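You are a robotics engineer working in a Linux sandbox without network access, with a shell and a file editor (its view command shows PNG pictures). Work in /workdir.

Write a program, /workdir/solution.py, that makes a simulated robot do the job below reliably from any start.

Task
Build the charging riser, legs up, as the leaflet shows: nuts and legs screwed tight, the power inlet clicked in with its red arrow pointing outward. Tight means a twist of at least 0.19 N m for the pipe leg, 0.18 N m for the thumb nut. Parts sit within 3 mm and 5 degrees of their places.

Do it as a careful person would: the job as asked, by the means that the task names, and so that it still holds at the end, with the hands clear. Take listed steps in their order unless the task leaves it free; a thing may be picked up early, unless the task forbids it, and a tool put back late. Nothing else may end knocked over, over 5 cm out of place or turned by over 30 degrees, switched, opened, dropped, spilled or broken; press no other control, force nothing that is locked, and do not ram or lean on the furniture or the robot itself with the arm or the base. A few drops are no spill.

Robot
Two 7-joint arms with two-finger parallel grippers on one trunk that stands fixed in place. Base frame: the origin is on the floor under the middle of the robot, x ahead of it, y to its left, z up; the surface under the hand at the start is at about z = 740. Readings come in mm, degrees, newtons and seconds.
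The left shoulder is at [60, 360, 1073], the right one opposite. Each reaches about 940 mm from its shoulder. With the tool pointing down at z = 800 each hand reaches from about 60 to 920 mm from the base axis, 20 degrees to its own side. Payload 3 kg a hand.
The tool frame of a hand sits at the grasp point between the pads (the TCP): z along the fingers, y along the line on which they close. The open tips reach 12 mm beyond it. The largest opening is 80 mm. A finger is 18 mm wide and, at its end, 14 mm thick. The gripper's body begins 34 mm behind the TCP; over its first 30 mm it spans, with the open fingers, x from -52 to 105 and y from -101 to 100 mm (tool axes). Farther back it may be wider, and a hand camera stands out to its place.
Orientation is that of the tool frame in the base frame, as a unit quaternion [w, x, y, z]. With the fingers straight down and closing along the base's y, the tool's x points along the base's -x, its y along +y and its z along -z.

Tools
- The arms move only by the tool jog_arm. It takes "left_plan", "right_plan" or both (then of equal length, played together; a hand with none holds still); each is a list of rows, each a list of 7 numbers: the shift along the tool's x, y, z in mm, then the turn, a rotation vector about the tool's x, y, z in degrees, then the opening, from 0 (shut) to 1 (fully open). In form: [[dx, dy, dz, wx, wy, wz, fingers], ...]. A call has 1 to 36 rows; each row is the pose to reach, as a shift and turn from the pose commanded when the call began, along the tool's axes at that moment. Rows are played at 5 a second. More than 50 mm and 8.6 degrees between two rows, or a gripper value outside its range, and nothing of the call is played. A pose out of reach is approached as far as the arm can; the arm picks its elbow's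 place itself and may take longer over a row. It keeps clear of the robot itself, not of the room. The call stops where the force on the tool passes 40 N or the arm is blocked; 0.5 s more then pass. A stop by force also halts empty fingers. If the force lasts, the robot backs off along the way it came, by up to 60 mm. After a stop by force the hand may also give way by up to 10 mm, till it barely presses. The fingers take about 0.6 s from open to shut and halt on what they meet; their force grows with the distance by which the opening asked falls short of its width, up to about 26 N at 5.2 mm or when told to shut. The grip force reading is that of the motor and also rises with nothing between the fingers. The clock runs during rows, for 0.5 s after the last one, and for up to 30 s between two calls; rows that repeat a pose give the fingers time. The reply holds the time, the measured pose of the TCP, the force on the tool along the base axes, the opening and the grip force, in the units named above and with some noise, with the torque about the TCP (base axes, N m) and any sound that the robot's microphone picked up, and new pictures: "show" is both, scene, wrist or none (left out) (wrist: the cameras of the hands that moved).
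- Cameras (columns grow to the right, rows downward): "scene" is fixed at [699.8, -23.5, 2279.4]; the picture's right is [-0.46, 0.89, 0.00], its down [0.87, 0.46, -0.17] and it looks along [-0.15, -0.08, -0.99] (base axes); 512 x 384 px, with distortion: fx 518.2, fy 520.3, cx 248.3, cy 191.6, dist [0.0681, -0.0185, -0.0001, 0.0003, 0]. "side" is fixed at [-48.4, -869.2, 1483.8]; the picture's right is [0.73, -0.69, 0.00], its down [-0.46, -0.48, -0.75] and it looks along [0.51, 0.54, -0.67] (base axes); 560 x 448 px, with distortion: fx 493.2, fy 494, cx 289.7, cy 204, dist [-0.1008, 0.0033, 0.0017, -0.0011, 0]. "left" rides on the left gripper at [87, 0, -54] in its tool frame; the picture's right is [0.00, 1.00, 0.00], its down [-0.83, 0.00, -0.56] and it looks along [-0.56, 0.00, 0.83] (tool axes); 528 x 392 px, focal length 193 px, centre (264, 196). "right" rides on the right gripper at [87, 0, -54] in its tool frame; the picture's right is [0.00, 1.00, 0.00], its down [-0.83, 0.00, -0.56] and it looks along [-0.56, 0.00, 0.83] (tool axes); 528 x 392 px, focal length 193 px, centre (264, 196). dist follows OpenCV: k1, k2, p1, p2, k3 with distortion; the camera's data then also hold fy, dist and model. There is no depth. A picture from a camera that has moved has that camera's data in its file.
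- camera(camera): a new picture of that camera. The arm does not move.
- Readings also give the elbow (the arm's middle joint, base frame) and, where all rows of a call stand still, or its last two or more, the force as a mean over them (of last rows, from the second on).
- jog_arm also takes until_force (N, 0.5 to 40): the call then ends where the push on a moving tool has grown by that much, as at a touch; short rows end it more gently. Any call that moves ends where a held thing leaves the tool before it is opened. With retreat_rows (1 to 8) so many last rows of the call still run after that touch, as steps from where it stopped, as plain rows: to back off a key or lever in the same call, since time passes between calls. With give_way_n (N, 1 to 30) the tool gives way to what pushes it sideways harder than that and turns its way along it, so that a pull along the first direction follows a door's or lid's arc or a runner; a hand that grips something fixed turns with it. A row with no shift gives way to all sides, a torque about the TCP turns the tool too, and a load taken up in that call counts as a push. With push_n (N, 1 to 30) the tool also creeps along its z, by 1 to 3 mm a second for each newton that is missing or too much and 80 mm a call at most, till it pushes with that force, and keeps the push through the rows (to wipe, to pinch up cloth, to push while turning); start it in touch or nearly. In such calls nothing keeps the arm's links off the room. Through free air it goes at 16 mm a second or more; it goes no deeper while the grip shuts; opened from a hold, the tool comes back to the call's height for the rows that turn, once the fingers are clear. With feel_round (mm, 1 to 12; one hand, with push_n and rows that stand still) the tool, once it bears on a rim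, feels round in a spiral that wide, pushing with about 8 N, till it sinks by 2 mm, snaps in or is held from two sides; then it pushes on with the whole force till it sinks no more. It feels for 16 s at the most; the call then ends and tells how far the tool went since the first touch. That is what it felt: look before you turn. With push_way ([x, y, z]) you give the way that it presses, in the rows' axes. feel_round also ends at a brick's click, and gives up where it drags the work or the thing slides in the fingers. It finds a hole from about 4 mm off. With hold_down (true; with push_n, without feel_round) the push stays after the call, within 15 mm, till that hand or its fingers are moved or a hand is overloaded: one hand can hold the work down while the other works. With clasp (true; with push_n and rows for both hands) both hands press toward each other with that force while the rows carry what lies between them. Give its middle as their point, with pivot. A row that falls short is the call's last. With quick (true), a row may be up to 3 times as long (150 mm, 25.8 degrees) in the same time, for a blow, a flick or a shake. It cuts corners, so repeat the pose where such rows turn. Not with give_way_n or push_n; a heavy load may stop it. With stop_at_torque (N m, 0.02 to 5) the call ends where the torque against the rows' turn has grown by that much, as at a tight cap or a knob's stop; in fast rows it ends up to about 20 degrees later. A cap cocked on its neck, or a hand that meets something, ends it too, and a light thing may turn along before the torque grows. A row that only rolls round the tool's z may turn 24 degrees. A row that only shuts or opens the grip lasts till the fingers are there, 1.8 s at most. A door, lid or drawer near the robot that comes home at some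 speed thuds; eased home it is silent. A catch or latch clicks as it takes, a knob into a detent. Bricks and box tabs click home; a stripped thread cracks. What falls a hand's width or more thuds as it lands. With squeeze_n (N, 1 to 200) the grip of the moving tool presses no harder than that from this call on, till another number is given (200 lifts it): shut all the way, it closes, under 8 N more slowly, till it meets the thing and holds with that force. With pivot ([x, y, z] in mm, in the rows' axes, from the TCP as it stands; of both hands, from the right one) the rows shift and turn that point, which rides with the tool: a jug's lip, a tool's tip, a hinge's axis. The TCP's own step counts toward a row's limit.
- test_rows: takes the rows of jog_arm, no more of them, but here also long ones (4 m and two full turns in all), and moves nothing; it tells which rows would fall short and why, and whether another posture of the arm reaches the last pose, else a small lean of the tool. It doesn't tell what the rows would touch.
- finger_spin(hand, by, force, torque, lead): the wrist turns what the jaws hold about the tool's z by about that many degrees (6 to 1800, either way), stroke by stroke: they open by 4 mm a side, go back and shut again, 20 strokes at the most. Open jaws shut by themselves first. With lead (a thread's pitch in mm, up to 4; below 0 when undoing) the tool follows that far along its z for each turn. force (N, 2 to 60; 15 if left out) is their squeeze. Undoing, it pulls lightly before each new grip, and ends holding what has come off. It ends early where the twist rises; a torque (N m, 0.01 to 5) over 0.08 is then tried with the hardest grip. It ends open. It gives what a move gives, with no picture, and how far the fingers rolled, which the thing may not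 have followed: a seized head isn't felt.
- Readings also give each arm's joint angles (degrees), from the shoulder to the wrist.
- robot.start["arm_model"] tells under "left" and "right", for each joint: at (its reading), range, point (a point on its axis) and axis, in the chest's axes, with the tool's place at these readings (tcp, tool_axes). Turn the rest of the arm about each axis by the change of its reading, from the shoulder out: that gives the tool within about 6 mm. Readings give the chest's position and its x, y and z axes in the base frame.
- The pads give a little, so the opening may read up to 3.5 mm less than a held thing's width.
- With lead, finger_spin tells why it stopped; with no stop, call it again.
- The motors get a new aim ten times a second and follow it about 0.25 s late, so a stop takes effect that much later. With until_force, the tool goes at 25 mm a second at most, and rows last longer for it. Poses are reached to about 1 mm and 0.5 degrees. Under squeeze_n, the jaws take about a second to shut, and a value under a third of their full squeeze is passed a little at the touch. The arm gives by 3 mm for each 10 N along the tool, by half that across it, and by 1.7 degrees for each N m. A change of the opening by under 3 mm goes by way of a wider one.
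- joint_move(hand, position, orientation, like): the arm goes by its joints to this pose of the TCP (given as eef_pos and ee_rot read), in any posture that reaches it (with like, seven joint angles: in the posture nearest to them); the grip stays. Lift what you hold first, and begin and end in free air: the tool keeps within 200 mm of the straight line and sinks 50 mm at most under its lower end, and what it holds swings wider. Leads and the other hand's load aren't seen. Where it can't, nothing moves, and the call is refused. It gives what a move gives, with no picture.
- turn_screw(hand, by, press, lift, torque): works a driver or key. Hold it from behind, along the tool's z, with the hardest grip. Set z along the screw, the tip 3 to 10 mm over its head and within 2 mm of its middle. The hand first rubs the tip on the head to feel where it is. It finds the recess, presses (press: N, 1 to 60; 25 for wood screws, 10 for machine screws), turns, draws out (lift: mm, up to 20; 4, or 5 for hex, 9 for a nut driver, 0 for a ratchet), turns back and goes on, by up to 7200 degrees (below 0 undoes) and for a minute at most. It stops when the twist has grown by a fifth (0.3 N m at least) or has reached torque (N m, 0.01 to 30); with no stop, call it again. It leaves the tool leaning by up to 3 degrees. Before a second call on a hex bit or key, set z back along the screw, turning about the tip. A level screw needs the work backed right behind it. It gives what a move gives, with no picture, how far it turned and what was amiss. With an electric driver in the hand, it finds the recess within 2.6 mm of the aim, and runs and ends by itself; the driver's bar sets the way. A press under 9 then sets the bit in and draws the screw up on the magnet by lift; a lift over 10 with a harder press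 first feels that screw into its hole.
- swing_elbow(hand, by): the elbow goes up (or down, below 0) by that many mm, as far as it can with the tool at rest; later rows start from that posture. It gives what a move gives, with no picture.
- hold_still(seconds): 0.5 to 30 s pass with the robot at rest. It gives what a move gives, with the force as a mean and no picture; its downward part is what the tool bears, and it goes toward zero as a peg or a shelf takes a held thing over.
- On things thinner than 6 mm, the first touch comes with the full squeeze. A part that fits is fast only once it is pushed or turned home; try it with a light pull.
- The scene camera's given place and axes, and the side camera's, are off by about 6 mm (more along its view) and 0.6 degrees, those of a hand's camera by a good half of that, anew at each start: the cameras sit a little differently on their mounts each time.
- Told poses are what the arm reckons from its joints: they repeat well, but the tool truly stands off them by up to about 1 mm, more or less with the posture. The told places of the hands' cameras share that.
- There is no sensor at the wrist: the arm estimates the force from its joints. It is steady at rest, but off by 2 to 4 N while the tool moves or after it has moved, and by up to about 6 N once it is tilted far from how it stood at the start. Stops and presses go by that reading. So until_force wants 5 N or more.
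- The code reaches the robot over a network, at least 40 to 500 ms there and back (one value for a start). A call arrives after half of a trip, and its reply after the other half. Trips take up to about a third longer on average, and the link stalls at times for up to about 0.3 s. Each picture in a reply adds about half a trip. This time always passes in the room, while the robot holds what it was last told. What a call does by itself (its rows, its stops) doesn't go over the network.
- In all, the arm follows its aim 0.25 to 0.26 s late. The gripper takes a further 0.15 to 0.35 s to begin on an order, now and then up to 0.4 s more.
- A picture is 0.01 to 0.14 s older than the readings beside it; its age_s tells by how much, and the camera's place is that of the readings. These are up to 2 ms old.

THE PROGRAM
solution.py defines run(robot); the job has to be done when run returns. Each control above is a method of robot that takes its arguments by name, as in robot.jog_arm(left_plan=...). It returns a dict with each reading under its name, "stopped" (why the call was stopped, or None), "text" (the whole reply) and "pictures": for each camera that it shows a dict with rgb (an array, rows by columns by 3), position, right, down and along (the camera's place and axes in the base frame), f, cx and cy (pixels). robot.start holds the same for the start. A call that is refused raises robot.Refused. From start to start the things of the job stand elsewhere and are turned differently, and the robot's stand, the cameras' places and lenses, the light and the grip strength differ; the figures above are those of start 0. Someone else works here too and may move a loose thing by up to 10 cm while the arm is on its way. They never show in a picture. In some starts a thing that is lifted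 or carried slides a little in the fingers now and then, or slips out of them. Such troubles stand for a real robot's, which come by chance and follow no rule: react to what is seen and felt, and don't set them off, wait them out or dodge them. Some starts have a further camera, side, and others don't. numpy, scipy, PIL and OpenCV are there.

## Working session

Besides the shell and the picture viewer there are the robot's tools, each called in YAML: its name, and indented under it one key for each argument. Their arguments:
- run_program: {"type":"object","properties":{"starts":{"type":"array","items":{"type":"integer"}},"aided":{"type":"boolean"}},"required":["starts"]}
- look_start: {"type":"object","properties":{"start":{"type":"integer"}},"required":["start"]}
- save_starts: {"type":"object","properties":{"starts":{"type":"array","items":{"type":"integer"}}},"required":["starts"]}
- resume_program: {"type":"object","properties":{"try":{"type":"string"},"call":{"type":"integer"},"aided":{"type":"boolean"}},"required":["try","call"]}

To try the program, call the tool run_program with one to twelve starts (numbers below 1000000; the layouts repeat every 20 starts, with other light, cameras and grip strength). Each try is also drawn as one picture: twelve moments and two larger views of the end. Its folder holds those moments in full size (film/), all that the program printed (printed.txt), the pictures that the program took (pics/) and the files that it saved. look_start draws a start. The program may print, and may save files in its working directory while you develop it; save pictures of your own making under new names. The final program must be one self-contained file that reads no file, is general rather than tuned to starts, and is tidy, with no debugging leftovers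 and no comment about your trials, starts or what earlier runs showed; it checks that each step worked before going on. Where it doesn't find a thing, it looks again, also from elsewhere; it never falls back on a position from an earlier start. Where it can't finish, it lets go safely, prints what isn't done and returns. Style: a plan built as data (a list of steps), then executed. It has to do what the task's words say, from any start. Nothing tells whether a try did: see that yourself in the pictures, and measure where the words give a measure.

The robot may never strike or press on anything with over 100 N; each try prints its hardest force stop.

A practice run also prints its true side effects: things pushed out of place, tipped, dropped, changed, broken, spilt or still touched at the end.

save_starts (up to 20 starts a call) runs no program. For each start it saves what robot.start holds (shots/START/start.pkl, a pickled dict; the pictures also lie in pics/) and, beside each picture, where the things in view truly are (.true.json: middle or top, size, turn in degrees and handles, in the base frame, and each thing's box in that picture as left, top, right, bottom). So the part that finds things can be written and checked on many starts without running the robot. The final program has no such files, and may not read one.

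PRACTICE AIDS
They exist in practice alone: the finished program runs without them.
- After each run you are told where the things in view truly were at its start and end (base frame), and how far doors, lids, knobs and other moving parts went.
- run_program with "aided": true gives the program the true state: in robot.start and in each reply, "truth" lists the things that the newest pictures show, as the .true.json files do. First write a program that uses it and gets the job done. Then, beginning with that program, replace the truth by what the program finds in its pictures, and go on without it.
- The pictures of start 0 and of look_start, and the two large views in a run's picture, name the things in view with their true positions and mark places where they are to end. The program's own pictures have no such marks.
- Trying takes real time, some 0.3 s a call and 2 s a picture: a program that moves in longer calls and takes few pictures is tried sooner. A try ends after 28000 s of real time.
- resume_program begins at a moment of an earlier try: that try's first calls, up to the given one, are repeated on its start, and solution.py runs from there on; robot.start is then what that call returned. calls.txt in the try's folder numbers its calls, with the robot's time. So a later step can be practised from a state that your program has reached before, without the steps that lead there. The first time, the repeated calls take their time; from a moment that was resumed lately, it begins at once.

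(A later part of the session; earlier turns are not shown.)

```bash
cd /workdir && cat src/f_work.py
```

```text
# ---------------------------------------------------------------- planning

HIGH, LOW = 110, 45     # heights over a grasp from which the hand looks at the part
MOST_LEAN = 50          # of the hand in picking up
REGRASP_COST = 30       # in degrees of lean, as all costs of grasps are


@dataclass
class Grasp:
    arm: Arm
    part: Part
    hold: np.ndarray        # the tool's pose in the part's frame
    opening: float          # on the way down
    direct: bool            # whether it also reaches the seat
    cramped: bool           # whether something seems to be in the way of the hand
    cost: float

    @property
    def tool(self):
        return self.part.pose @ self.hold


def hold_of(kind, turn=0, lean=0):
    return pose_of(z=kind.hub, rz=turn) @ pose_of(ry=lean) @ pose_of(z=kind.grip - kind.hub) @ FINGERS_DOWN


def width_between(kind, hold):
    return kind.waist or np.ptp(kind.corners @ hold[:3, 1])


def is_snagged(kind, hold):
    """Whether the part itself is in the way of the fingers or of the palm."""
    x, y, z = apply(inv(hold), kind.skin).T
    return z.min() < -PALM or ((abs(x) < 10) & (abs(y) > width_between(kind, hold) / 2 + 2) & (z < TIPS)).any()


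def centred(pose, tool, hold):
    """A part's pose once the fingers, in closing, have squared it and pushed it to the middle between them."""
    held, across = tool @ inv(hold), tool[:3, 1] * (1, 1, 0)
    position = pose[:3, 3] + across * (across @ (held - pose)[:3, 3])
    return pose_of(*position, rz=yaw_of(held @ inv(pose))) @ pose_of(*-pose[:3, 3]) @ pose


def placings(arm, hold, place, step=None):
    """The tool poses within reach that put a part, held like this, at the place."""
    period = step.kind.symmetry if step and step.kind.symmetry else 20
    tools = [place @ pose_of(rz=turn) @ hold for turn in range(0, 360, period)]
    return [tool for tool in tools
            if not (step and step.slots and abs(tool[:3, 1] @ place[:3, 0]) < 0.7) and arm.linkage.reaches(tool)]


def rate_grasp(arm, part, hold, direct, relief):
    """The grasp with this hold, drawn back a little if that frees the fingers. None if it cannot be made."""
    kind, tool, linkage = part.kind, part.pose @ hold, arm.linkage
    if lean_of(tool) > MOST_LEAN or abs(tool[2, 1]) > (0.6 if kind.symmetry else 0.3) or is_snagged(kind, hold):
        return None
    if not (linkage.reaches(tool) and linkage.reaches(raised(tool, HIGH))):
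        return None
    width, options = width_between(kind, hold), []
    for back, gap in itertools.product((0, 2.5, 5), (18, 8)):
        room = relief.elbow_room(linkage.body(tool, width, width + gap) - back * tool[:3, 2])
        options.append((80 / (room + gap / 8) + 6 * back if room > 0 else 110 - room + 3 * back, back, gap, room))
    cost, back, gap, room = min(options)
    failures = sum(1 + 2 * (other.arm is arm) + 2 * np.allclose(other.hold[:3, :3], hold[:3, :3], atol=0.3)
                   for other in part.failed)
    cost += (REGRASP_COST * (not direct) + 8 * failures + 60 * abs(tool[2, 1]) + lean_of(tool) / 5
             + 3 * ((linkage.posture(tool)[6] - WRIST_MIDDLE) / WRIST_SPAN) ** 2
             + 20 * (linkage.bearing(tool) * arm.outward < -60))
    return Grasp(arm, part, hold @ pose_of(z=-back), width + gap, direct, room < 0, cost)


def best_grasp(arms, bench, parts, step):
    """The best grasp for one of the parts, or None. The first arm is preferred."""
    kind, seat, best = step.kind, bench.seat(step), None
    turns = {0: range(0, 360, 15), 180: (90, 270)}.get(kind.symmetry, range(0, 360, 90))
    reliefs = {part: bench.relief(without=part) for part in parts}

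    @cache
    def can_seat(arm, turn):
        return bool(placings(arm, hold_of(kind, turn), seat, step))

    for lean in sorted(range(-174, 180, 6), key=abs):
        if best and best.cost < abs(lean) + REGRASP_COST:
            break
        for arm, part, turn in itertools.product(arms, parts, turns):
            sits_true = not lean and (tilt_of(part.pose) < 1 or kind is PLATE)
            direct = sits_true and can_seat(arm, turn if kind.symmetry else 0)
            grasp = rate_grasp(arm, part, hold_of(kind, turn, lean), direct, reliefs[part])
            if grasp:
                grasp.cost += abs(lean) + 3 * (arm is not arms[0]) + norm((part.pose - seat)[:2, 3]) / 200
                best = grasp if not best or grasp.cost < best.cost else best
    return best


def way_out(arms, bench, part, step):
    """The shift along the floor after which a flat part lies level and is easiest to take, or None."""
    relief, points, options = bench.relief(), apply(part.pose, part.kind.skin), []
    is_prop = Relief(bench.table, solids_of([part])).heights > bench.table
    obstacles = bench.relief()
    obstacles.heights[is_prop] = bench.table
    for way in ring(1, 0, 16):
        for shift in np.outer(range(16, 90, 12), way):
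            if obstacles.headroom(points + shift, 2) < -3:
                break
            floors = points[:, 2] - relief.clearances(points + shift, 4)
            if floors.max() < np.median(floors) + 2:
                lying = pose_of(*(part.middle + shift)[:2], floors.max(), rz=yaw_of(part.pose))
                grasp = best_grasp(arms, bench, [Part(part.kind, lying)], step)
                options += [(grasp.cost + norm(shift) / 10, shift)] if grasp and not grasp.cramped else []
    return min(options, key=lambda option: option[0])[1] if options else None


def most_upright(load, opening):
    """The pose of a held part over the origin in which it is as upright as the floor lets the hand make it."""
    hold, fingers = inv(load.pose), fingers_skin(opening)
    for turn in sorted(range(-180, 180, 3), key=abs):
        pose = pose_of(0, 0, 0, *hold[:3, 1] * turn)
        pose = raised(pose, -apply(pose, load.kind.corners)[:, 2].min())
        tool = pose @ hold
        fall = max(0, 6 - apply(tool, HAND_SKIN)[:, 2].min(), 1 - apply(tool, fingers)[:, 2].min())
        topples = tilt_of(pose) > 7 and apply(pose, load.kind.middle)[2] > load.kind.radius + 10
        if fall < 4 + abs(turn) / 14 and lean_of(tool) < 80 and not topples:
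            break
    return raised(pose, fall)


def resting_places(arms, bench, step):
    """Level poses on the table at which the first arm has room to put its load down, the handiest first."""
    arm, relief = arms[0], bench.relief()
    attitude = most_upright(arm.load, arm.opening)
    hold, may_roll = attitude @ inv(arm.load.pose), tilt_of(attitude) > 1
    takers = [other for other in arms if placings(other, hold_of(step.kind), bench.seat(step))]

    def cost(spot):
        place, room, depth = spot
        strain = sum(max(0, abs(norm((place - user.linkage.shoulder)[:2]) - 560) - 170) for user in {arm, *takers[:1]})
        walled = relief.headroom(ring(110, 45) + place, 20) < 0
        return (2 * strain + 40 * walled + 3000 / min(room, 45) + norm(place - arm.pose[:3, 3]) / 10
                - may_roll * min(depth, 80) / 2)

    def room_for(tool):
        body = arm.body(raised(tool, 3), arm.opening, arm.opening + 14)
        return relief.elbow_room(body) - abs(arm.roll_to(tool)) / 100

    if step.kind is PLATE and bench.battens is not None:
        yield from (tool @ inv(hold) for tool in sorted(placings(arm, hold, bench.battens, step), key=room_for)[::-1])
    places = []
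    for place, _, _ in sorted(bench.free_spots(step.kind), key=cost):
        if all(norm(place - other) > 45 for other in places):
            places.append(place)
            tools = []
            for tool in sorted(placings(arm, hold, pose_of(*place)), key=room_for, reverse=True):
                if room_for(tool) > 8 and all(tool[:3, 1] @ other[:3, 1] < 0.6 for other in tools):
                    tools.append(tool)
                    yield tool @ inv(hold)
                    if not (may_roll or step.kind.symmetry):
                        break


# ---------------------------------------------------------------- the work

ATTEMPTS = 12           # for one step
PRESS = 27              # N, with the fingertips
PROBES = np.vstack([(0, 0, 0), ring(1.1, 0, 6), ring(2.2, 0, 10)])      # shifts with which a seat is felt for
TIGHT = 0.26            # N m
FINAL_TURN = 24         # on top of that, as the torque reading is coarse
MOST_TWIST = 0.55       # N m, in the final turn, unless the fingers slip first


class Assembler:
    def __init__(self, robot):
        self.arms = [Arm(robot, "left"), Arm(robot, "right")]      # the first is at work, the other keeps away
        self.bench = None
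        self.taken_from = None
        self.has_shoved = False
        self.flaws = []

    @property
    def arm(self):
        return self.arms[0]

    # -------- moving about

    def use(self, arm):
        """Makes this the arm at work."""
        for other in self.arms:
            if other is not arm and norm((other.pose - other.rest)[:3, 3]) > 30:
                self.travel(other.rest, 80, other)
        self.arms.sort(key=lambda other: other is not arm)

    def travel(self, goal, jaws=None, arm=None):
        """Takes the hand up, across and down to the goal, no higher than the things on the way require."""
        arm = arm or self.arm
        arm.raise_elbow()
        if arm.linkage.posture(goal) is None:
            raise Trouble(f"a place is beyond the {arm.side} arm's reach")
        height = max(arm.aim[2, 3], goal[2, 3])
        if self.bench:
            relief = self.bench.relief()
            for pose in line(arm.aim, goal, 12, arm.roll_to(goal))[:-1]:
                body = arm.body(pose, arm.opening, jaws or arm.opening)
                height = max(height, pose[2, 3] + 12 - relief.headroom(body, 12))
        twisted = abs(arm.joints - arm.usual_joints).max() > 75 and norm((goal - arm.aim)[:2, 3]) > 60 and not arm.load
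        if twisted or arm.tangled:
            height = max(height + 50, TABLE_HEIGHT + 240 + (arm.load.kind.grip if arm.load else 0))
            arm.untangle(at_height(goal, height))
        start, end = at_height(arm.aim, height), at_height(goal, height)
        ascent = line(arm.aim, start) + [start] if abs(height - arm.aim[2, 3]) > 1 else []
        arm.follow(ascent + line(start, end, roll=arm.roll_to(goal)) + [end], jaws)
        if height > goal[2, 3] + 0.1:
            arm.move(goal)

    def cleared(self, arm, pose):
        """The pose, raised as far as the open hand needs to keep off everything."""
        return raised(pose, max(0, 10 - self.bench.relief().headroom(arm.body(pose, 80), 12))) if self.bench else pose

    def look_from(self, goal):
        """A picture from the goal, or from as near it as the arm reaches."""
        for back in range(0, 300, 20):
            pose = self.cleared(self.arm, pose_of(-back) @ goal)
            if self.arm.linkage.reaches(pose):
                self.travel(pose, 80)
                break
        return self.arm.look()

    def views_round(self, place, height):
        """Pictures of a place from four sides, taken one by one by the arm that gets round it best."""
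        def poses(arm):
            frame = pose_of(*place, rz=arm.linkage.bearing(pose_of(*place)))
            for turn in range(0, 360, 90):
                options = (frame @ pose_of(ry=lean) @ pose_of(z=height, rz=turn) for lean in (0, -20, 20, -40))
                options = (self.cleared(arm, pose @ FINGERS_DOWN) for pose in options)
                yield from itertools.islice(filter(arm.linkage.reaches, options), 1)

        rounds = {arm: list(poses(arm)) for arm in self.arms}
        merits = {arm: sum(1 - lean_of(pose) / 80 for pose in rounds[arm]) + (arm is self.arm) for arm in self.arms}
        self.use(max(merits, key=merits.get))
        for pose in sorted(rounds[self.arm], key=lambda pose: self.arm.linkage.posture(pose)[6]):
            yield self.look_from(pose)

    # -------- finding things

    def find_board(self):
        """The board's rough pose, seen from where the hands are or else from other places."""
        ahead_of_robot = pose_of(550, 0, TABLE_HEIGHT + BOARD_HEIGHT)
        for ahead, aside in ((None, None), (480, 200), (400, 330), (620, 200)):
            for arm in self.arms if ahead else []:
                self.travel(pose_of(ahead, aside * arm.outward, TABLE_HEIGHT + 320) @ FINGERS_DOWN, 80, arm)
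            views = [arm.look() for arm in self.arms]
            board, score = spot(BOARD.marks, views, ahead_of_robot, 350, range(-90, 90, 3))
            if score > 0.25:
                return max((board, board @ pose_of(rz=180)), key=lambda pose: sum(
                    fit(BOARD, [view], pose, ALL_AXES, reaches=(8, 4, 2, 1.5))[1] for view in views))
        raise Trouble("the board is nowhere to be seen")

    def calibrate_camera(self, board):
        """Learns how the camera of the arm at work sits and how it shows the table. Returns the board's pose."""
        side, mount, views = self.arm.outward, self.arm.camera.mount, []
        for height, turn, tip, lean in ((160, 0, 0, -20), (100, -90, 0, -30), (100, -170, 0, 0), (110, -80, -30, 0)):
            place = board[:3, 3] + (-30, 55 * side, height)
            views.append(self.look_from(pose_of(*place, tip * side, lean) @ pose_of(rz=turn * side) @ FINGERS_DOWN))
        board, agreement = calibrate(views, board)
        note("calibrated", vector_of(board), agreement, vector_of(self.arm.camera.mount))  #DEV
        if agreement < 0.7:
            self.arm.camera.mount = mount
            raise Trouble("the pictures of the board do not agree")
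        around = grid(range(-200, 180, 10), range(-290, 291, 10), [-BOARD_HEIGHT])
        around = apply(board, around[(abs(around[:, :2]) > (135, 250)).any(1)])
        colours = [sample(view.rgb, view.pixels(around)[None])[0][view.shows(view.pixels(around))] for view in views]
        self.arm.camera.table_colour = np.median(np.vstack(colours), axis=0)
        return board

    def overviews(self, arm, board, turn=0):
        """Pictures of this arm's side of the table, taken one by one."""
        side = arm.outward
        for x, y in ((-120, 140), (90, 280), (140, 480), (-90, 460)):
            self.use(arm)
            yield self.look_from(pose_of(*board[:3, 3] + (x, y * side, 220), rz=-turn * side) @ FINGERS_DOWN)

    def survey(self):
        """Finds the board, calibrates both cameras on it and looks over the table."""
        for _ in range(3):
            try:
                board, views, heights = self.find_board(), [], {}
                for arm in list(self.arms):
                    self.use(arm)
                    board = self.calibrate_camera(board)
                    heights[arm.camera] = board[2, 3]
                    views += self.overviews(arm, board)
                board = at_height(board, np.mean(list(heights.values())))
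                for camera, height in heights.items():      # both are to see the board equally high
                    camera.mount = raised(camera.mount, height - board[2, 3])
                self.bench = Bench(board, views)
< truncated lines 296-434 >
...)
        has_shifted = score > 0.4 and norm(seen - pose) > 2
        arm.load = Part(kind, inv(arm.pose) @ (seen if has_shifted else pose))
        note("gripped", vector_of(arm.load.pose @ grasp.hold), round(score, 2), "seen %.1f" % (inv(arm.pose) @ (seen - pose))[0, 3])  #DEV
        self.draw_out()

    def draw_out(self):
        """Slides a part out from under whatever overhangs it, and lifts it."""
        arm, relief = self.arm, self.bench.relief()
        top = apply(arm.pose @ arm.load.pose, arm.load.kind.skin)
        top[:, 2] = top[:, 2].max()
        if top[0, 2] < self.bench.table + BATTEN_HEIGHT and relief.headroom(top, 2) < 0:
            body = arm.body(raised(arm.pose, 2), arm.opening)
            shifts = np.vstack([ring(distance, 1, 16) for distance in (12, 20, 28, 36, 44)])
            shift = max(shifts, key=lambda shift: min(4, relief.elbow_room(body + shift)))
            arm.move(pose_of(*shift) @ arm.aim, stride=6)
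        arm.move(raised(arm.aim, 30), stride=20)

    # -------- putting down

    def check_load(self):
        """Looks how the part sits in the fingers now, as it may have slid down or turned. Returns the picture."""
        arm, kind, view = self.arm, self.arm.load.kind, self.arm.look()
        shape, pose = kind.shape, arm.pose @ arm.load.pose
        _, guess = view.match(shape, pose, 12)
        turned, agreement = fit(shape, [view], guess, [X, Y, Z, RY], arm.pose)
        guess = max((raised(pose, -drop) for drop in np.arange(-3, 9, 0.7)), key=lambda at: view.match(shape, at, 0)[0])
        slid, slid_agreement = fit(shape, [view], guess, [Z])
        note("load", vector_of(inv(arm.pose) @ turned @ inv(arm.load.pose)), round(agreement, 2), round((slid - pose)[2, 3], 2), round(slid_agreement, 2), "SLID" * bool(abs(slid - pose)[2, 3] > 1.2), "TURNED" * bool(slid_agreement < 0.55 * agreement))  #DEV
        if max(agreement, slid_agreement) > 0.4:
            is_turned = (np.radians(tilt_of(inv(pose) @ turned)) * kind.size > 1.6
                         and slid_agreement < (0.8 if kind is PLATE else 0.55) * agreement)
            arm.load.pose = inv(arm.pose) @ (turned if is_turned or slid_agreement < 0.3 else slid)
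        return view

    def let_go(self, gap=14):
        arm = self.arm
        arm.load = None
        arm.set_jaws(arm.opening + gap)
        arm.move(raised(arm.aim, LOW + 10), stride=20)

    def resting_place(self, step):
        """The place on the table from which the held part is best taken up again."""
        attitude, rated = most_upright(self.arm.load, self.arm.opening), []
        for place in itertools.islice(resting_places(self.arms, self.bench, step), 30):
            grasp = best_grasp(self.arms, self.bench, [Part(step.kind, place @ attitude)], step)
            rated.append((grasp.cost if grasp else np.inf, place))
            if rated[-1][0] < 25 + (15 + max(0, tilt_of(attitude) - 30)) * (tilt_of(attitude) > 1):
                break
        return min(rated, key=lambda entry: entry[0])[1] if rated else self.taken_from @ inv(attitude)

    def set_down(self, step):
        """Puts the held part on the table, upright or as nearly so as the hold allows."""
        arm, place = self.arm, self.resting_place(step)
        self.travel(raised(place, 18) @ most_upright(arm.load, arm.opening) @ inv(arm.load.pose))
        self.check_load()
        target = place @ most_upright(arm.load, arm.opening)
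        note("set down", vector_of(target), "tilt", round(tilt_of(target)), "lean", round(lean_of(target @ inv(arm.load.pose))))  #DEV
        arm.play(line(arm.aim, raised(target, 8) @ inv(arm.load.pose)))
        arm.feel_toward(raised(target, -3) @ inv(arm.load.pose))
        may_roll = tilt_of(target) > 1 or lean_of(arm.pose) > 40
        self.bench.record(Part(step.kind, target, doubtful=may_roll))
        self.let_go()
        if may_roll:
            self.look_round(step)

    # -------- seating

    def gap(self, step):
        """How high the held part stands over its seat."""
        return (self.arm.pose @ self.arm.load.pose - self.bench.seat(step))[2, 3]

    def seating_pose(self, step, hold):
        """The handiest pose of the tool that has a part, held like this, in its seat."""
        arm, relief = self.arm, self.bench.relief()

        def worth(tool):
            wound_up = arm.linkage.roll_sign * (arm.linkage.posture(tool)[6] - WRIST_MIDDLE) < 0
            room = relief.elbow_room(arm.linkage.body(tool))
            return room + 3 * bool(step.pitch and wound_up) - abs(arm.roll_to(tool)) / 100

        tools = placings(arm, hold, self.bench.seat(step), step)
        if not tools:
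            raise Trouble(f"the seat is out of reach with the {step.kind.name} held like this")
        return max(tools, key=worth)

    def check_board(self, step):
        """Looks, from over the seat, at the held part and at the board."""
        arm, seat = self.arm, self.bench.seat(step)
        if not self.bench.follow_board(self.check_load(), Part(step.kind, arm.pose @ arm.load.pose)):
            arm.move(raised(arm.aim, 150))
            self.bench.follow_board(arm.look(), Part(step.kind, arm.pose @ arm.load.pose))
        elif norm(self.bench.seat(step) - seat) < 15:
            return
        raise Trouble("the board does not lie as it did")

    def enters(self, step, tool):
        """Feels down toward the tool's pose at the seat, and tells whether the held part goes in."""
        self.arm.feel_toward(raised(tool, step.rest - 4))
        note("touch gap", round(self.gap(step), 1), "rest", step.rest, "entry", step.entry, (tool @ self.arm.load.pose - self.bench.seat(step))[:3, 3].round(1))  #DEV
        if self.gap(step) > min(step.rest + 4, (step.rest + step.entry) / 2):
            return False
        if step.push:
            self.arm.feel_toward(raised(tool, -6), step.push)
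        return not step.push or self.gap(step) < step.entry - 4

    def lower_in(self, step):
        """Lines the held part up with its seat and puts it in, feeling round if it meets the rim."""
        arm, bench = self.arm, self.bench
        turn = inv(bench.seat(step)) @ self.seating_pose(step, inv(arm.load.pose)) @ arm.load.pose

        def tool_at(height, shift=()):
            return pose_of(*shift) @ raised(bench.seat(step), height) @ turn @ inv(arm.load.pose)

        if step.kind is PLATE:      # it goes end first between the studs
            start = pose_of(*(arm.aim - tool_at(0))[:2, 3]) @ tool_at(step.entry + 16)
            self.travel(self.cleared(arm, start) if arm.linkage.reaches(start) else arm.aim)
        shifts, felt = PROBES[:7], []
        for _ in range(2):
            self.travel(tool_at(step.entry + 16))
            self.check_board(step)
            for shift in shifts:
                arm.move(tool_at(step.entry + 3, shift), stride=8)
                if self.enters(step, tool_at(0, shift)):
                    return
                felt.append((self.gap(step), *shift))
                arm.move(tool_at(step.entry + 3, shift), stride=8)
            shifts = PROBES[np.argsort(-PROBES @ min(felt)[1:])]    # from the side on which it sank deepest
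        raise Trouble(f"the {step.kind.name} does not go into its seat")

    def go_over_seat(self, step):
        """Brings an empty hand over the part that stands in the seat, and returns the pose in which it holds it."""
        hold = raised(hold_of(step.kind), step.rest)
        self.use(max(self.arms, key=lambda arm: bool(placings(arm, hold, self.bench.seat(step), step))))
        tool = self.seating_pose(step, hold)
        self.travel(raised(tool, LOW), width_between(step.kind, hold) + 18)
        return tool

    def press_home(self, step):
        """Presses on the part with shut fingers, and tells whether it is down and, if it clicks, has clicked."""
        arm, top = self.arm, raised(self.bench.seat(step), step.kind.height)
        home = pose_of(*top[:2, 3], top[2, 3] + TIPS, rz=yaw_of(arm.aim @ FINGERS_DOWN)) @ FINGERS_DOWN
        arm.move(raised(home, step.entry + 25), 0)
        arm.move(raised(home, step.entry + 3))
        arm.feel_toward(raised(home, -3))
        for _ in range(4):
            arm.feel_toward(raised(home, -12), PRESS if step.push else TOUCH)
            gap = (arm.pose - home)[2, 3]
            note("pressed gap", round(gap, 1), arm.sounds)  #DEV
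            is_home = arm.sounds[-1:] in (["snap"], ["click"]) and abs(gap) < 4 if step.clicks else -7 < gap < 1
            if is_home or not step.push:
                break
        arm.move(raised(home, LOW))
        arm.set_jaws(60)
        return is_home

    def screw_tight(self, step):
        """Turns the gripped part stroke by stroke, and tells whether it has withstood the tightening torque."""
        arm, stalls, turned, idle = self.arm, 0, 0, []
        arm.load, width, top, thread = None, arm.opening, arm.pose[:3, 3], 360 * step.rest / step.pitch
        while turned < thread + 900:
            if turned or arm.wrist_room(1) < 60:
                arm.set_jaws(width + 8)
                arm.play(rolls(arm.aim, arm.wrist_room(-1)))
            angle, before, start = arm.wrist_room(1), arm.pose, arm.aim.copy()
            start[:3, 3] = top - (0, 0, step.pitch * min(thread, turned + angle) / 360)
            idle.append(arm.twist)      # the reading has an offset, and the stop counts from zero at the least
            growth = max(0.05, np.mean(idle) + TIGHT - max(0, arm.twist))
            stopped = arm.play([arm.aim, start] + rolls(start, angle), 0, stop_at_torque=float(growth))
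            angle = wrapped(yaw_of(inv(before) @ arm.pose) - 150) + 150
            turned += max(angle, 10)
            note("stroke", round(angle), round(turned), stopped, (arm.pose - self.bench.seat(step))[:2, 3])  #DEV
            stalls = stalls + (angle < 60) if stopped else 0
            if stalls >= (1 if turned > thread else 4):
                arm.play(rolls(arm.aim, FINAL_TURN, 4), stop_at_torque=MOST_TWIST)
                return True
        return False

    def take_home(self, step):
        """Screws or presses the part home that stands in its seat, held or not. Tells whether it felt right."""
        load = self.arm.load
        is_true = load and norm(apply(load.pose, (0, 0, step.kind.grip))) < 3 and lean_of(load.pose) < 2
        if load and not (step.pitch and is_true):
            self.let_go(8 if step.slots else 14)
        if not load or (step.pitch and not is_true):
            tool = self.go_over_seat(step)
            if step.pitch:
                self.arm.feel_toward(tool)
                self.arm.set_jaws(0)
        if step.pitch:
            is_tight = abs(self.arm.opening + 1 - step.kind.waist) < 3.5 and self.screw_tight(step)
            self.let_go()
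            return is_tight
        return self.press_home(step) if step.push or (step.slots and not load) else True

    def looks_seated(self, step):
        kind, view = step.kind, self.arm.look()
        self.bench.follow_board(view)
        seat = self.bench.seat(step)
        pose, agreement = fit(kind.shape, [view], seat, level_axes(kind, seat))
        note("seated?", vector_of(inv(seat) @ pose)[[0, 1, 5]], round(agreement, 2), "colour %.2f" % view.colour_share(kind, seat), "match %.2f" % view.match(kind.shape, seat, 2)[0])  #DEV
        return (agreement > 0.35 and norm(vector_of(inv(seat) @ pose)) < 3 and not is_reversed(kind, view, pose)
                and view.match(kind.shape, seat, 2)[0] > 0.3 and view.colour_share(kind, seat) > 0.5)

    def fasten(self, step):
        """Takes the part home, and checks that by touch and by eye."""
        kind, bench = step.kind, self.bench
        felt_right = self.take_home(step)
        if not (self.looks_seated(step) and felt_right):
            note("DOUBT felt", felt_right)  #DEV
            self.look_round(step)
            if bench.take_seated(step):
                is_amiss = step.slots and not felt_right
            else:
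                is_amiss = not felt_right or (len(bench.stock(kind)) >= bench.needed(kind) and not step.pitch)
            if is_amiss:
                raise Trouble(f"the {kind.name} is not in its seat")
            self.flaws += [f"a {kind.name} may not be fast"] * (not felt_right)
        bench.fitted.append(Part(kind, bench.seat(step)))
        bench.loose = [part for part in bench.loose if norm(part.middle - bench.fitted[-1].middle) > 15]

    # -------- carrying out the plan

    def bring(self, step):
        """Picks a part up and lowers it into its seat or else sets it down handier. Tells whether it is in."""
        grasp = self.choose_grasp(step)
        self.pick_up(grasp)
        if grasp.direct:
            self.lower_in(step)
        else:
            self.set_down(step)
        return grasp.direct

    def free_hand(self, step):
        """Takes the hand up after some trouble, and puts down what it holds."""
        arm = self.arm
        if not arm.load and arm.jaws < arm.opening - 5:
            arm.set_jaws(arm.opening + 8)
        with contextlib.suppress(Shortfall):
            arm.move(raised(arm.aim, 40), stride=12)
        if arm.load:
            self.set_down(step)

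    def carry_out(self, step):
        troubled, second_chances = False, 2
        for _ in range(ATTEMPTS):
            try:
                if troubled:
                    self.free_hand(step)
                    self.look_round(step)
                    troubled = False
                if second_chances and self.bench.take_seated(step):
                    second_chances -= 1
                elif not self.bring(step):
                    continue
                self.fasten(step)
                return
            except Stuck:
                raise
            except Trouble as trouble:
                print(f"Fitting a {step.kind.name}: {trouble}; trying again.")
                note("TROUBLE", trouble)  #DEV
                troubled = True
        raise Stuck(f"a {step.kind.name} could not be fitted")

    def withdraw(self):
        if self.bench and len(self.bench.fitted) < len(PLAN):
            self.free_hand(PLAN[len(self.bench.fitted)])
        self.use(None)


def run(robot):
    assembler, done = Assembler(robot), 0
    try:
        assembler.survey()
        for step in PLAN:
            note("STEP", done, step.kind.name, step.seat)  #DEV
            assembler.carry_out(step)
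            done += 1
    except Exception as trouble:    # whatever it is, the hands still have to be freed
        print(f"Stopped: {trouble}. Not fitted: {', '.join(step.kind.name for step in PLAN[done:])}.")
        import traceback; traceback.print_exc(file=TRACE); TRACE.flush()  #DEV
    else:
        flaws = " and ".join(assembler.flaws)
        print(f"All parts are fitted, but {flaws}." if flaws else "The riser is built.")
    try:
        assembler.withdraw()
    except Trouble as trouble:
        print(f"The hands could not be withdrawn: {trouble}.")
```

```bash
cd /workdir && sed -n 294,440p src/f_work.py
```

```text
                    camera.mount = raised(camera.mount, height - board[2, 3])
                self.bench = Bench(board, views)
                note("parts", *[f"\n   {p.kind.name} {vector_of(p.pose)[[0, 1, 2, 5]].round()} {p.score:.2f}" for p in sorted(self.bench.loose, key=lambda p: p.kind.name)])  #DEV
                return
            except Trouble as trouble:
                print(f"Survey: {trouble}; trying again.")
        raise Stuck("the table could not be surveyed")

    def examine(self, kind, place):
        note("examine", kind.name, place)  #DEV
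        self.bench.examine(kind, list(self.views_round(place, LOW + max(kind.height, kind.size))), place)

    def look_for(self, kind, wanted, views):
        """Examines what may be a part of this kind till so many are known, using no more views than it takes."""
        def doubts():
            parts = sorted(self.bench.loose, key=lambda part: -part.score)
            return [part.middle for part in parts if part.kind is kind and part.doubtful]

        def leads():
            yield from doubts()
            for view in views:
                self.bench.notice(view)
                yield from doubts()
                yield from self.bench.strays(kind, view)

        places, tried = leads(), []
        while len(self.bench.stock(kind)) < wanted and (place := next(places, None)) is not None:
            if all(norm(place - other) > 12 for other in tried):
                tried.append(place)
                self.examine(kind, place)

    def look_round(self, step):
        """Looks for a part that has gone missing: in its seat if the hand is near that, and then round the hand."""
        kind, place, bench = step.kind, self.arm.pose[:3, 3], self.bench
        seat = apply(raised(bench.seat(step), step.rest), kind.middle)
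        if norm((place - seat)[:2]) < 60:
            self.examine(kind, seat)
        self.look_for(kind, bench.needed(kind), self.views_round((*place[:2], bench.table), 210))

    def search(self, kind):
        """Looks over the whole table, from ever other sides, till a part of this kind is known."""
        rounds = itertools.product((0, 90, 170), list(self.arms))
        self.look_for(kind, 1, (view for turn, arm in rounds for view in self.overviews(arm, self.bench.board, turn)))
        if not self.bench.stock(kind):
            raise Stuck(f"no {kind.name} is to be seen")

    # -------- picking up

    def shove(self, part, step):
        """Moves a flat part into the open with shut fingers, and tells whether there was a way to.

        One that leans on something is pushed off that by its upper edge, a level one is dragged by its top.
        """
        bench, points = self.bench, apply(part.pose, part.kind.skin)
        bench.loose.remove(part)
        if part.leans:
            downhill = part.pose[:3, 2] * (1, 1, 0) / norm(part.pose[:2, 2])
            edge = points[points[:, 2] > points[:, 2].max() - 3]
            shift, starts = 42 * downhill, edge[::3] - 20 * downhill - (0, 0, 11)
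        else:
            shift = way_out(self.arms, bench, part, step)
            starts = [] if shift is None else [apply(part.pose, 2 * part.kind.middle)]
        relief, options = bench.relief(), []
        bench.loose.append(part)
        for arm, start in itertools.product(self.arms, starts):
            for tool in placings(arm, raised(FINGERS_DOWN, TIPS), pose_of(*start)):
                room = relief.elbow_room(np.vstack(arm.body(tool, 0) + np.linspace(0, 1, 4)[:, None, None] * shift))
                cost = norm(start - part.middle) + abs(arm.linkage.posture(tool)[6] - WRIST_MIDDLE) / 10
                options += [(cost + 80 / room + 20 * (arm is not self.arm), arm, tool)] if room > 0 else []
        note("shove", part.leans, shift, len(options))  #DEV
        if not options:
            return False
        _, arm, tool = min(options, key=lambda option: option[0])
        self.use(arm)
        self.travel(raised(tool, 25), 0)
        part.pose, part.doubtful = pose_of(*shift / 2) @ part.pose, True
        if part.leans:
            arm.feel_toward(tool)
            arm.feel_toward(pose_of(*shift) @ arm.aim, 2 * TOUCH)
        else:
            arm.feel_toward(raised(tool, -8))
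            arm.play(line(arm.aim, pose_of(*shift) @ arm.aim, 3), push_n=TOUCH)
        return True

    def choose_grasp(self, step):
        """A grasp for a part that the step needs. One that has fallen on the board comes first."""
        self.search(step.kind)
        parts = self.bench.stock(step.kind)
        on_board = [part for part in parts if self.bench.is_over_board(part)]
        grasp = best_grasp(self.arms, self.bench, on_board, step) or best_grasp(self.arms, self.bench, parts, step)
        part = grasp.part if grasp else parts[0]
        is_awkward = not grasp or (grasp.cramped and (part.failed or (part.leans and part.kind is PLATE)))
        if is_awkward and step.kind.symmetry and tilt_of(part.pose) < 50 and not self.has_shoved:
            self.has_shoved = self.shove(part, step)
            if self.has_shoved:
                raise Trouble(f"the {step.kind.name} had to be moved into the open")
        self.has_shoved = False     # shoving and grasping take turns
        if not grasp:
            self.bench.loose = [part for part in self.bench.loose if part not in parts]
            raise Trouble(f"no {step.kind.name} is within reach")
        note("grasp", step.kind.name, grasp.arm.side, vector_of(grasp.tool @ FINGERS_DOWN), "hold", vector_of(grasp.hold @ FINGERS_DOWN)[2:3], round(lean_of(grasp.hold)), grasp.opening, grasp.direct, round(grasp.cost, 1))  #DEV
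        return grasp

    def look_at(self, grasp):
        """Looks at the part twice on the way down to its grasp, and brings its pose up to date."""
        part, kind, views = grasp.part, grasp.part.kind, []
        for height in (HIGH, LOW):
            self.travel(raised(grasp.tool, height), grasp.opening)
            views.append(self.arm.look())
            if height == HIGH:
                self.bench.notice(views[0])
            pose, score = recognise(kind, views[-1], [part.pose])
            shift = norm(apply(pose, kind.middle) - part.middle)
            note("look", kind.name, height, vector_of(inv(part.pose) @ pose), round(score, 2))  #DEV
            if score < 0.15 or (shift > 6 if part.examined else height == LOW and (shift > 2.5 or score < 0.4)):
                raise Trouble(f"the {kind.name} does not lie as it did")
            part.pose = pose if score > SEEN else part.pose
        pose, agreement = fit(kind.shape, views, part.pose, level_axes(kind, part.pose) + [Z])
        note("height", vector_of(inv(part.pose) @ pose), round(agreement, 2))  #DEV
        is_off = abs((pose - part.pose)[2, 3]) > 3.5 and pose[2, 3] > self.bench.table
        if is_reversed(kind, views[-1], part.pose) or (not part.examined and (is_off or agreement < 0.55)):
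            raise Trouble(f"the {kind.name} needs a closer look")

    def pick_up(self, grasp):
        arm, part, kind = grasp.arm, grasp.part, grasp.part.kind
        self.use(arm)
        part.doubtful = True    # till it is in the hand
        part.failed.append(grasp)
        self.look_at(grasp)
        arm.play(line(arm.aim, grasp.tool @ pose_of(z=-25)))
        if arm.feel_toward(grasp.tool):
            if norm((arm.pose - grasp.tool)[:3, 3]) > 5:
                raise Trouble(f"the hand met something beside the {kind.name}")
            arm.move(arm.aim @ pose_of(z=-1))
        arm.set_jaws(0)
        if abs(arm.opening + 1 - width_between(kind, grasp.hold)) > 3.5:
            raise Trouble(f"the fingers did not close on the {kind.name}")
        self.bench.loose.remove(part)
        self.taken_from = part.pose
        pose = centred(part.pose, arm.pose, grasp.hold)
        seen, score = fit(kind.shape, [arm.look()], pose, [X], pose_of(rz=yaw_of(arm.pose)), (6, 3, 1.5))
        has_shifted = score > 0.4 and norm(seen - pose) > 2
        arm.load = Part(kind, inv(arm.pose) @ (seen if has_shifted else pose))
        note("gripped", vector_of(arm.load.pose @ grasp.hold), round(score, 2), "seen %.1f" % (inv(arm.pose) @ (seen - pose))[0, 3])  #DEV
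        self.draw_out()

    def draw_out(self):
```

```bash
cd /workdir && cat src/d_arm.py
```

```text
# ---------------------------------------------------------------- arms

FINGERS_DOWN = pose_of(ry=180)
WRIST_MIDDLE, WRIST_SPAN = -45, 150     # the part of joint 7's range that plans may use
STROKE = 270                            # of the wrist in screwing
TOUCH = 8                               # N
TIPS, PALM = 13, 32                     # how far the fingers reach beyond the grasp point, and the room behind it
ROW_SHIFT, ROW_TURN, ROW_ROLL, MOST_ROWS = 45, 8.4, 23.5, 36


class Linkage:
    """The kinematics of one arm."""

    def __init__(self, model, chest):
        self.zero = np.array(model["at"])
        self.points = apply(chest, model["point"])
        self.axes = np.array([chest[:3, :3] @ axis / norm(axis) for axis in model["axis"]])
        self.tool = chest @ pose_from(model["tcp"], model["tool_axes"])
        self.shoulder = self.points[0]
        self.roll_sign = np.sign(self.axes[6] @ self.tool[:3, 2])
        self.solve = lru_cache(256)(self.solve)

    def forward(self, joints):
        """The tool's pose, and a point on each joint's axis with that axis."""
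        motion, points, axes = np.eye(4), [], []
        for point, axis, angle in zip(self.points, self.axes, joints - self.zero):
            points.append(apply(motion, point))
            axes.append(motion[:3, :3] @ axis)
            turn = pose_of(0, 0, 0, *axis * angle)
            turn[:3, 3] = point - apply(turn, point)
            motion = motion @ turn
        return motion @ self.tool, np.array(points), np.array(axes)

    def bearing(self, pose):
        return np.degrees(np.arctan2(pose[1, 3] - self.shoulder[1], pose[0, 3] - self.shoulder[0]))

    def posture(self, pose):
        """The joint angles that reach the pose with the elbow up, or None."""
        return self.solve(pose.tobytes())

    def solve(self, pose_bytes):
        pose = np.frombuffer(pose_bytes).reshape(4, 4)
        joints = np.array([self.bearing(pose) * np.sign(self.axes[0, 2]), 20, 0, 125, 0, 35, 0])
        joints[6] = self.roll_sign * yaw_of(inv(self.forward(joints)[0]) @ pose)
        ease = np.array([1, 1, 0.2, 1, 1, 1, 1])
        for _ in range(25):
            tool, points, axes = self.forward(joints)
            error = np.r_[pose[:3, 3] - tool[:3, 3], 300 * np.radians(vector_of(pose @ inv(tool))[3:])]
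            if norm(error) < 1:
                joints[6] = WRIST_MIDDLE + wrapped(joints[6] - WRIST_MIDDLE)
                return joints
            slope = np.c_[np.cross(axes, tool[:3, 3] - points), 300 * axes].T * ease
            step = np.degrees(ease * (slope.T @ np.linalg.solve(slope @ slope.T + 25 * np.eye(6), error)))
            joints += step / max(1, abs(step).max() / 30)
            joints[3] = max(joints[3], 44)
        return None

    def reaches(self, pose):
        """Whether the pose is reached with room to spare in the joints, and away from the other shoulder."""
        joints = self.posture(pose)
        if joints is None:
            return False
        wrist = self.forward(joints)[1][5]
        return (50 < joints[3] < 168 and abs(joints[4]) < 120 and joints[5] > 0
                and abs(joints[6] - WRIST_MIDDLE) < WRIST_SPAN
                and norm((wrist - self.shoulder * (1, -1, 1))[:2]) > 300 and wrist[1] / self.shoulder[1] > -1.1)

    def forearm_skin(self, joints):
        """Points on the underside of balls that cover the wrist and the forearm."""
        _, points, axes = self.forward(joints)
        wrist, elbow, inward = points[5], points[3], -np.sign(self.shoulder[1]) * axes[5]
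        balls = [(0, -10, 50), (0, 75, 52), (0.15, 80, 42), (0.3, 75, 38), (0.45, 60, 42), (0.6, 15, 62)]
        return np.vstack([wrist + part * (elbow - wrist) + aside * inward + radius * BALL_SKIN
                          for part, aside, radius in balls])

    def body(self, tool, *openings):
        """Points on the hand and the forearm with the tool at this pose, and on the fingers at these openings."""
        points = apply(tool, np.vstack([HAND_SKIN, *[fingers_skin(opening) for opening in openings]]))
        joints = self.posture(tool)
        return points if joints is None else np.vstack([points, self.forearm_skin(joints)])


HAND_SKIN = np.vstack([skin(solid, 12) for solid in (
    grid((-30, 30), (-101, 101), (-100, -34)), grid((-52, -30), (-25, 25), (-75, -34)),     # body
    grid((30, 107), (-24, 24), (-90, -41)), lathe((85, -125), (85, -190)))])                # camera, wrist
FINGER_SKIN = np.vstack([skin(solid * (1, 1, 1.22), 4) for solid in finger_solids(0)[::2]])
BALL_SKIN = np.vstack([ring(np.cos(angle), -np.sin(angle), 12) for angle in (0, 0.6, 1.2)])


def fingers_skin(opening):
    return np.vstack([(FINGER_SKIN + (0, opening / 2, 0)) * (1, side, 1) for side in (1, -1)])


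class Arm:
    """One arm: its latest readings, the pose it was last told to hold, and its moves."""

    def __init__(self, robot, side):
        start = robot.start
        self.robot, self.side, self.outward = robot, side, 1 if side == "left" else -1
        self.linkage = Linkage(start["arm_model"][side], pose_from(start["chest position"], start["chest axes"]))
        self.rest = pose_of(*self.linkage.shoulder[:2] + (340, 230 * self.outward), TABLE_HEIGHT + 310) @ FINGERS_DOWN
        self.load = None    # the part in the fingers, with its pose in the tool's frame
        self.sounds = []    # of catches that took or let go
        self.tangled = False    # whether it has fallen short since it last got a fresh posture
        self.read(start)
        self.aim, self.jaws = self.pose, self.opening
        self.camera = Camera(start["pictures"][side], self.pose)

    def read(self, reply):
        w, x, y, z = reply[f"{self.side}_ee_rot"]
        self.pose = pose_of(*reply[f"{self.side}_eef_pos"], *Rotation.from_quat([x, y, z, w]).as_rotvec(degrees=True))
        self.joints = np.array(reply[f"{self.side}_joint angles"])
        self.opening = reply[f"{self.side}_opening"]
        self.sounds += re.findall("snap|click|pop", str(reply.get("heard", "")))
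        self.force = np.array(reply[f"{self.side}_force"])  #DEV
        self.twist = -float(self.pose[:3, 2] @ reply[f"{self.side}_ft_torque"])

    def call(self, control, **arguments):
        try:
            reply = getattr(self.robot, control)(**arguments)
        except self.robot.Refused as refusal:
            raise Shortfall(f"the {self.side} arm refused a move: {refusal}") from refusal
        self.read(reply)
        trace_call(self, control, arguments, reply)  #DEV
        return reply

    def look(self):
        reply = self.robot.camera(camera=self.side)
        log_view(self, reply)  #DEV
        return View(reply["pictures"][self.side], self.camera, self.pose, self.opening)

    def play(self, poses, jaws=None, **options):
        """Plays one row for each pose, with the openings in mm. Tells whether a stop that was asked for ended it."""
        jaws = np.broadcast_to(self.jaws if jaws is None else jaws, len(poses))
        rows = [[*vector_of(inv(self.aim) @ pose).round(3).tolist(), float(np.clip(opening / 80, 0, 1))]
                for pose, opening in zip(poses, jaws)]
        reply = self.call("jog_arm", **{f"{self.side}_plan": rows}, **options)
        text, stopped, self.jaws = reply["text"], reply["stopped"], jaws[-1]
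        short = abs(vector_of(inv(poses[-1]) @ self.pose)).max() > 4
        if "on the row's line" in text:
            self.aim = nearest_on([self.aim, *poses], self.pose)
        elif stopped or short:
            self.aim = self.pose
        else:
            self.aim = poses[-1] @ pose_of(*0.1 * vector_of(inv(poses[-1]) @ self.pose))
        if self.load and ("left the tool" in text or self.opening < 8):
            name, self.load = self.load.kind.name, None
            raise Trouble(f"the {name} slipped out of the fingers")
        if short and ("out of reach" in text or (stopped and not options) or "blocked" in text):
            self.tangled |= not stopped
            raise Shortfall(f"the {self.side} arm {'was stopped' if stopped else 'fell short'}")
        return bool(stopped)

    def follow(self, poses, jaws=None, **options):
        return any(self.play(poses[first:first + MOST_ROWS], jaws, **options)
                   for first in range(0, len(poses), MOST_ROWS))

    def move(self, pose, jaws=None, stride=ROW_SHIFT):
        self.follow(line(self.aim, pose, stride) + [pose], jaws)

    def feel_toward(self, pose, force=TOUCH):
        """Goes there slowly, and tells whether something withstood that force on the way."""
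        return self.follow(line(self.aim, pose, 2.5 if force <= TOUCH else 1), until_force=force)

    def set_jaws(self, opening):
        self.play([self.aim], opening)

    def body(self, tool, *openings):
        """Points on the arm and on its load with the tool at this pose."""
        points = self.linkage.body(tool, *openings)
        return np.vstack([points, apply(tool @ self.load.pose, self.load.kind.skin)]) if self.load else points

    @property
    def usual_joints(self):
        """The joint angles that the present aim has with the elbow up."""
        joints = self.linkage.posture(self.aim)
        return self.joints if joints is None else joints

    def roll_to(self, tool):
        """The roll round the tool's z by which the wrist gets to that pose."""
        return (self.linkage.posture(tool)[6] - self.usual_joints[6]) * self.linkage.roll_sign

    def wrist_room(self, way):
        """How far the tool can still roll, that way round its z."""
        return way * STROKE / 2 - self.linkage.roll_sign * (self.joints[6] - WRIST_MIDDLE)

    def raise_elbow(self):
        """Swings the elbow back up, with the tool at rest, once it has strayed aside."""
        if abs(self.joints[2]) > 35:
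            self.call("swing_elbow", hand=self.side, by=300)

    def untangle(self, goal):
        """Goes by the joints to the goal, or else to the rest pose, to end with the elbow up."""
        with contextlib.suppress(Shortfall):
            self.move(at_height(self.aim, goal[2, 3]))
        for pose in filter(self.linkage.reaches, (goal, self.rest)):
            x, y, z, w = Rotation.from_matrix(pose[:3, :3]).as_quat().tolist()
            with contextlib.suppress(Shortfall):
                self.call("joint_move", hand=self.side, position=pose[:3, 3].tolist(), orientation=[w, x, y, z],
                          like=self.linkage.posture(pose).tolist())
                self.aim = self.pose
                break
        self.tangled = False


def line(start, end, stride=ROW_SHIFT, roll=None):
    """Row poses from start to end. Of the rolls round the tool's z that lead there, the one nearest `roll` is taken."""
    across = np.cross(start[:3, 2], end[:3, 2])
    lean = across / max(norm(across), 1e-9) * np.degrees(np.arctan2(norm(across), start[:3, 2] @ end[:3, 2]))
    spin = yaw_of(inv(pose_of(0, 0, 0, *lean) @ start) @ end)
    if roll is not None:
        spin = roll + wrapped(spin - roll)
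    shift = end[:3, 3] - start[:3, 3]
    count = max(1, int(np.ceil(max(norm(shift) / stride, np.hypot(norm(lean), spin) / ROW_TURN))))
    poses = []
    for part in np.arange(1, count + 1) / count:
        poses.append(pose_of(0, 0, 0, *lean * part) @ start @ pose_of(rz=spin * part))
        poses[-1][:3, 3] = start[:3, 3] + shift * part
    return poses


def nearest_on(poses, pose):
    """The place on a path of row poses that comes nearest to the pose."""
    path = [start @ pose_of(*part * vector_of(inv(start) @ end))
            for start, end in zip(poses, poses[1:]) for part in np.linspace(0, 1, 25)]
    return min(path, key=lambda place: norm((place - pose) * (50, 50, 50, 1)))


def rolls(start, angle, stride=ROW_ROLL):
    """Row poses that only roll round the tool's z."""
    count = max(1, int(np.ceil(abs(angle) / stride)))
    return [start @ pose_of(rz=angle * k / count) for k in range(1, count + 1)]
```

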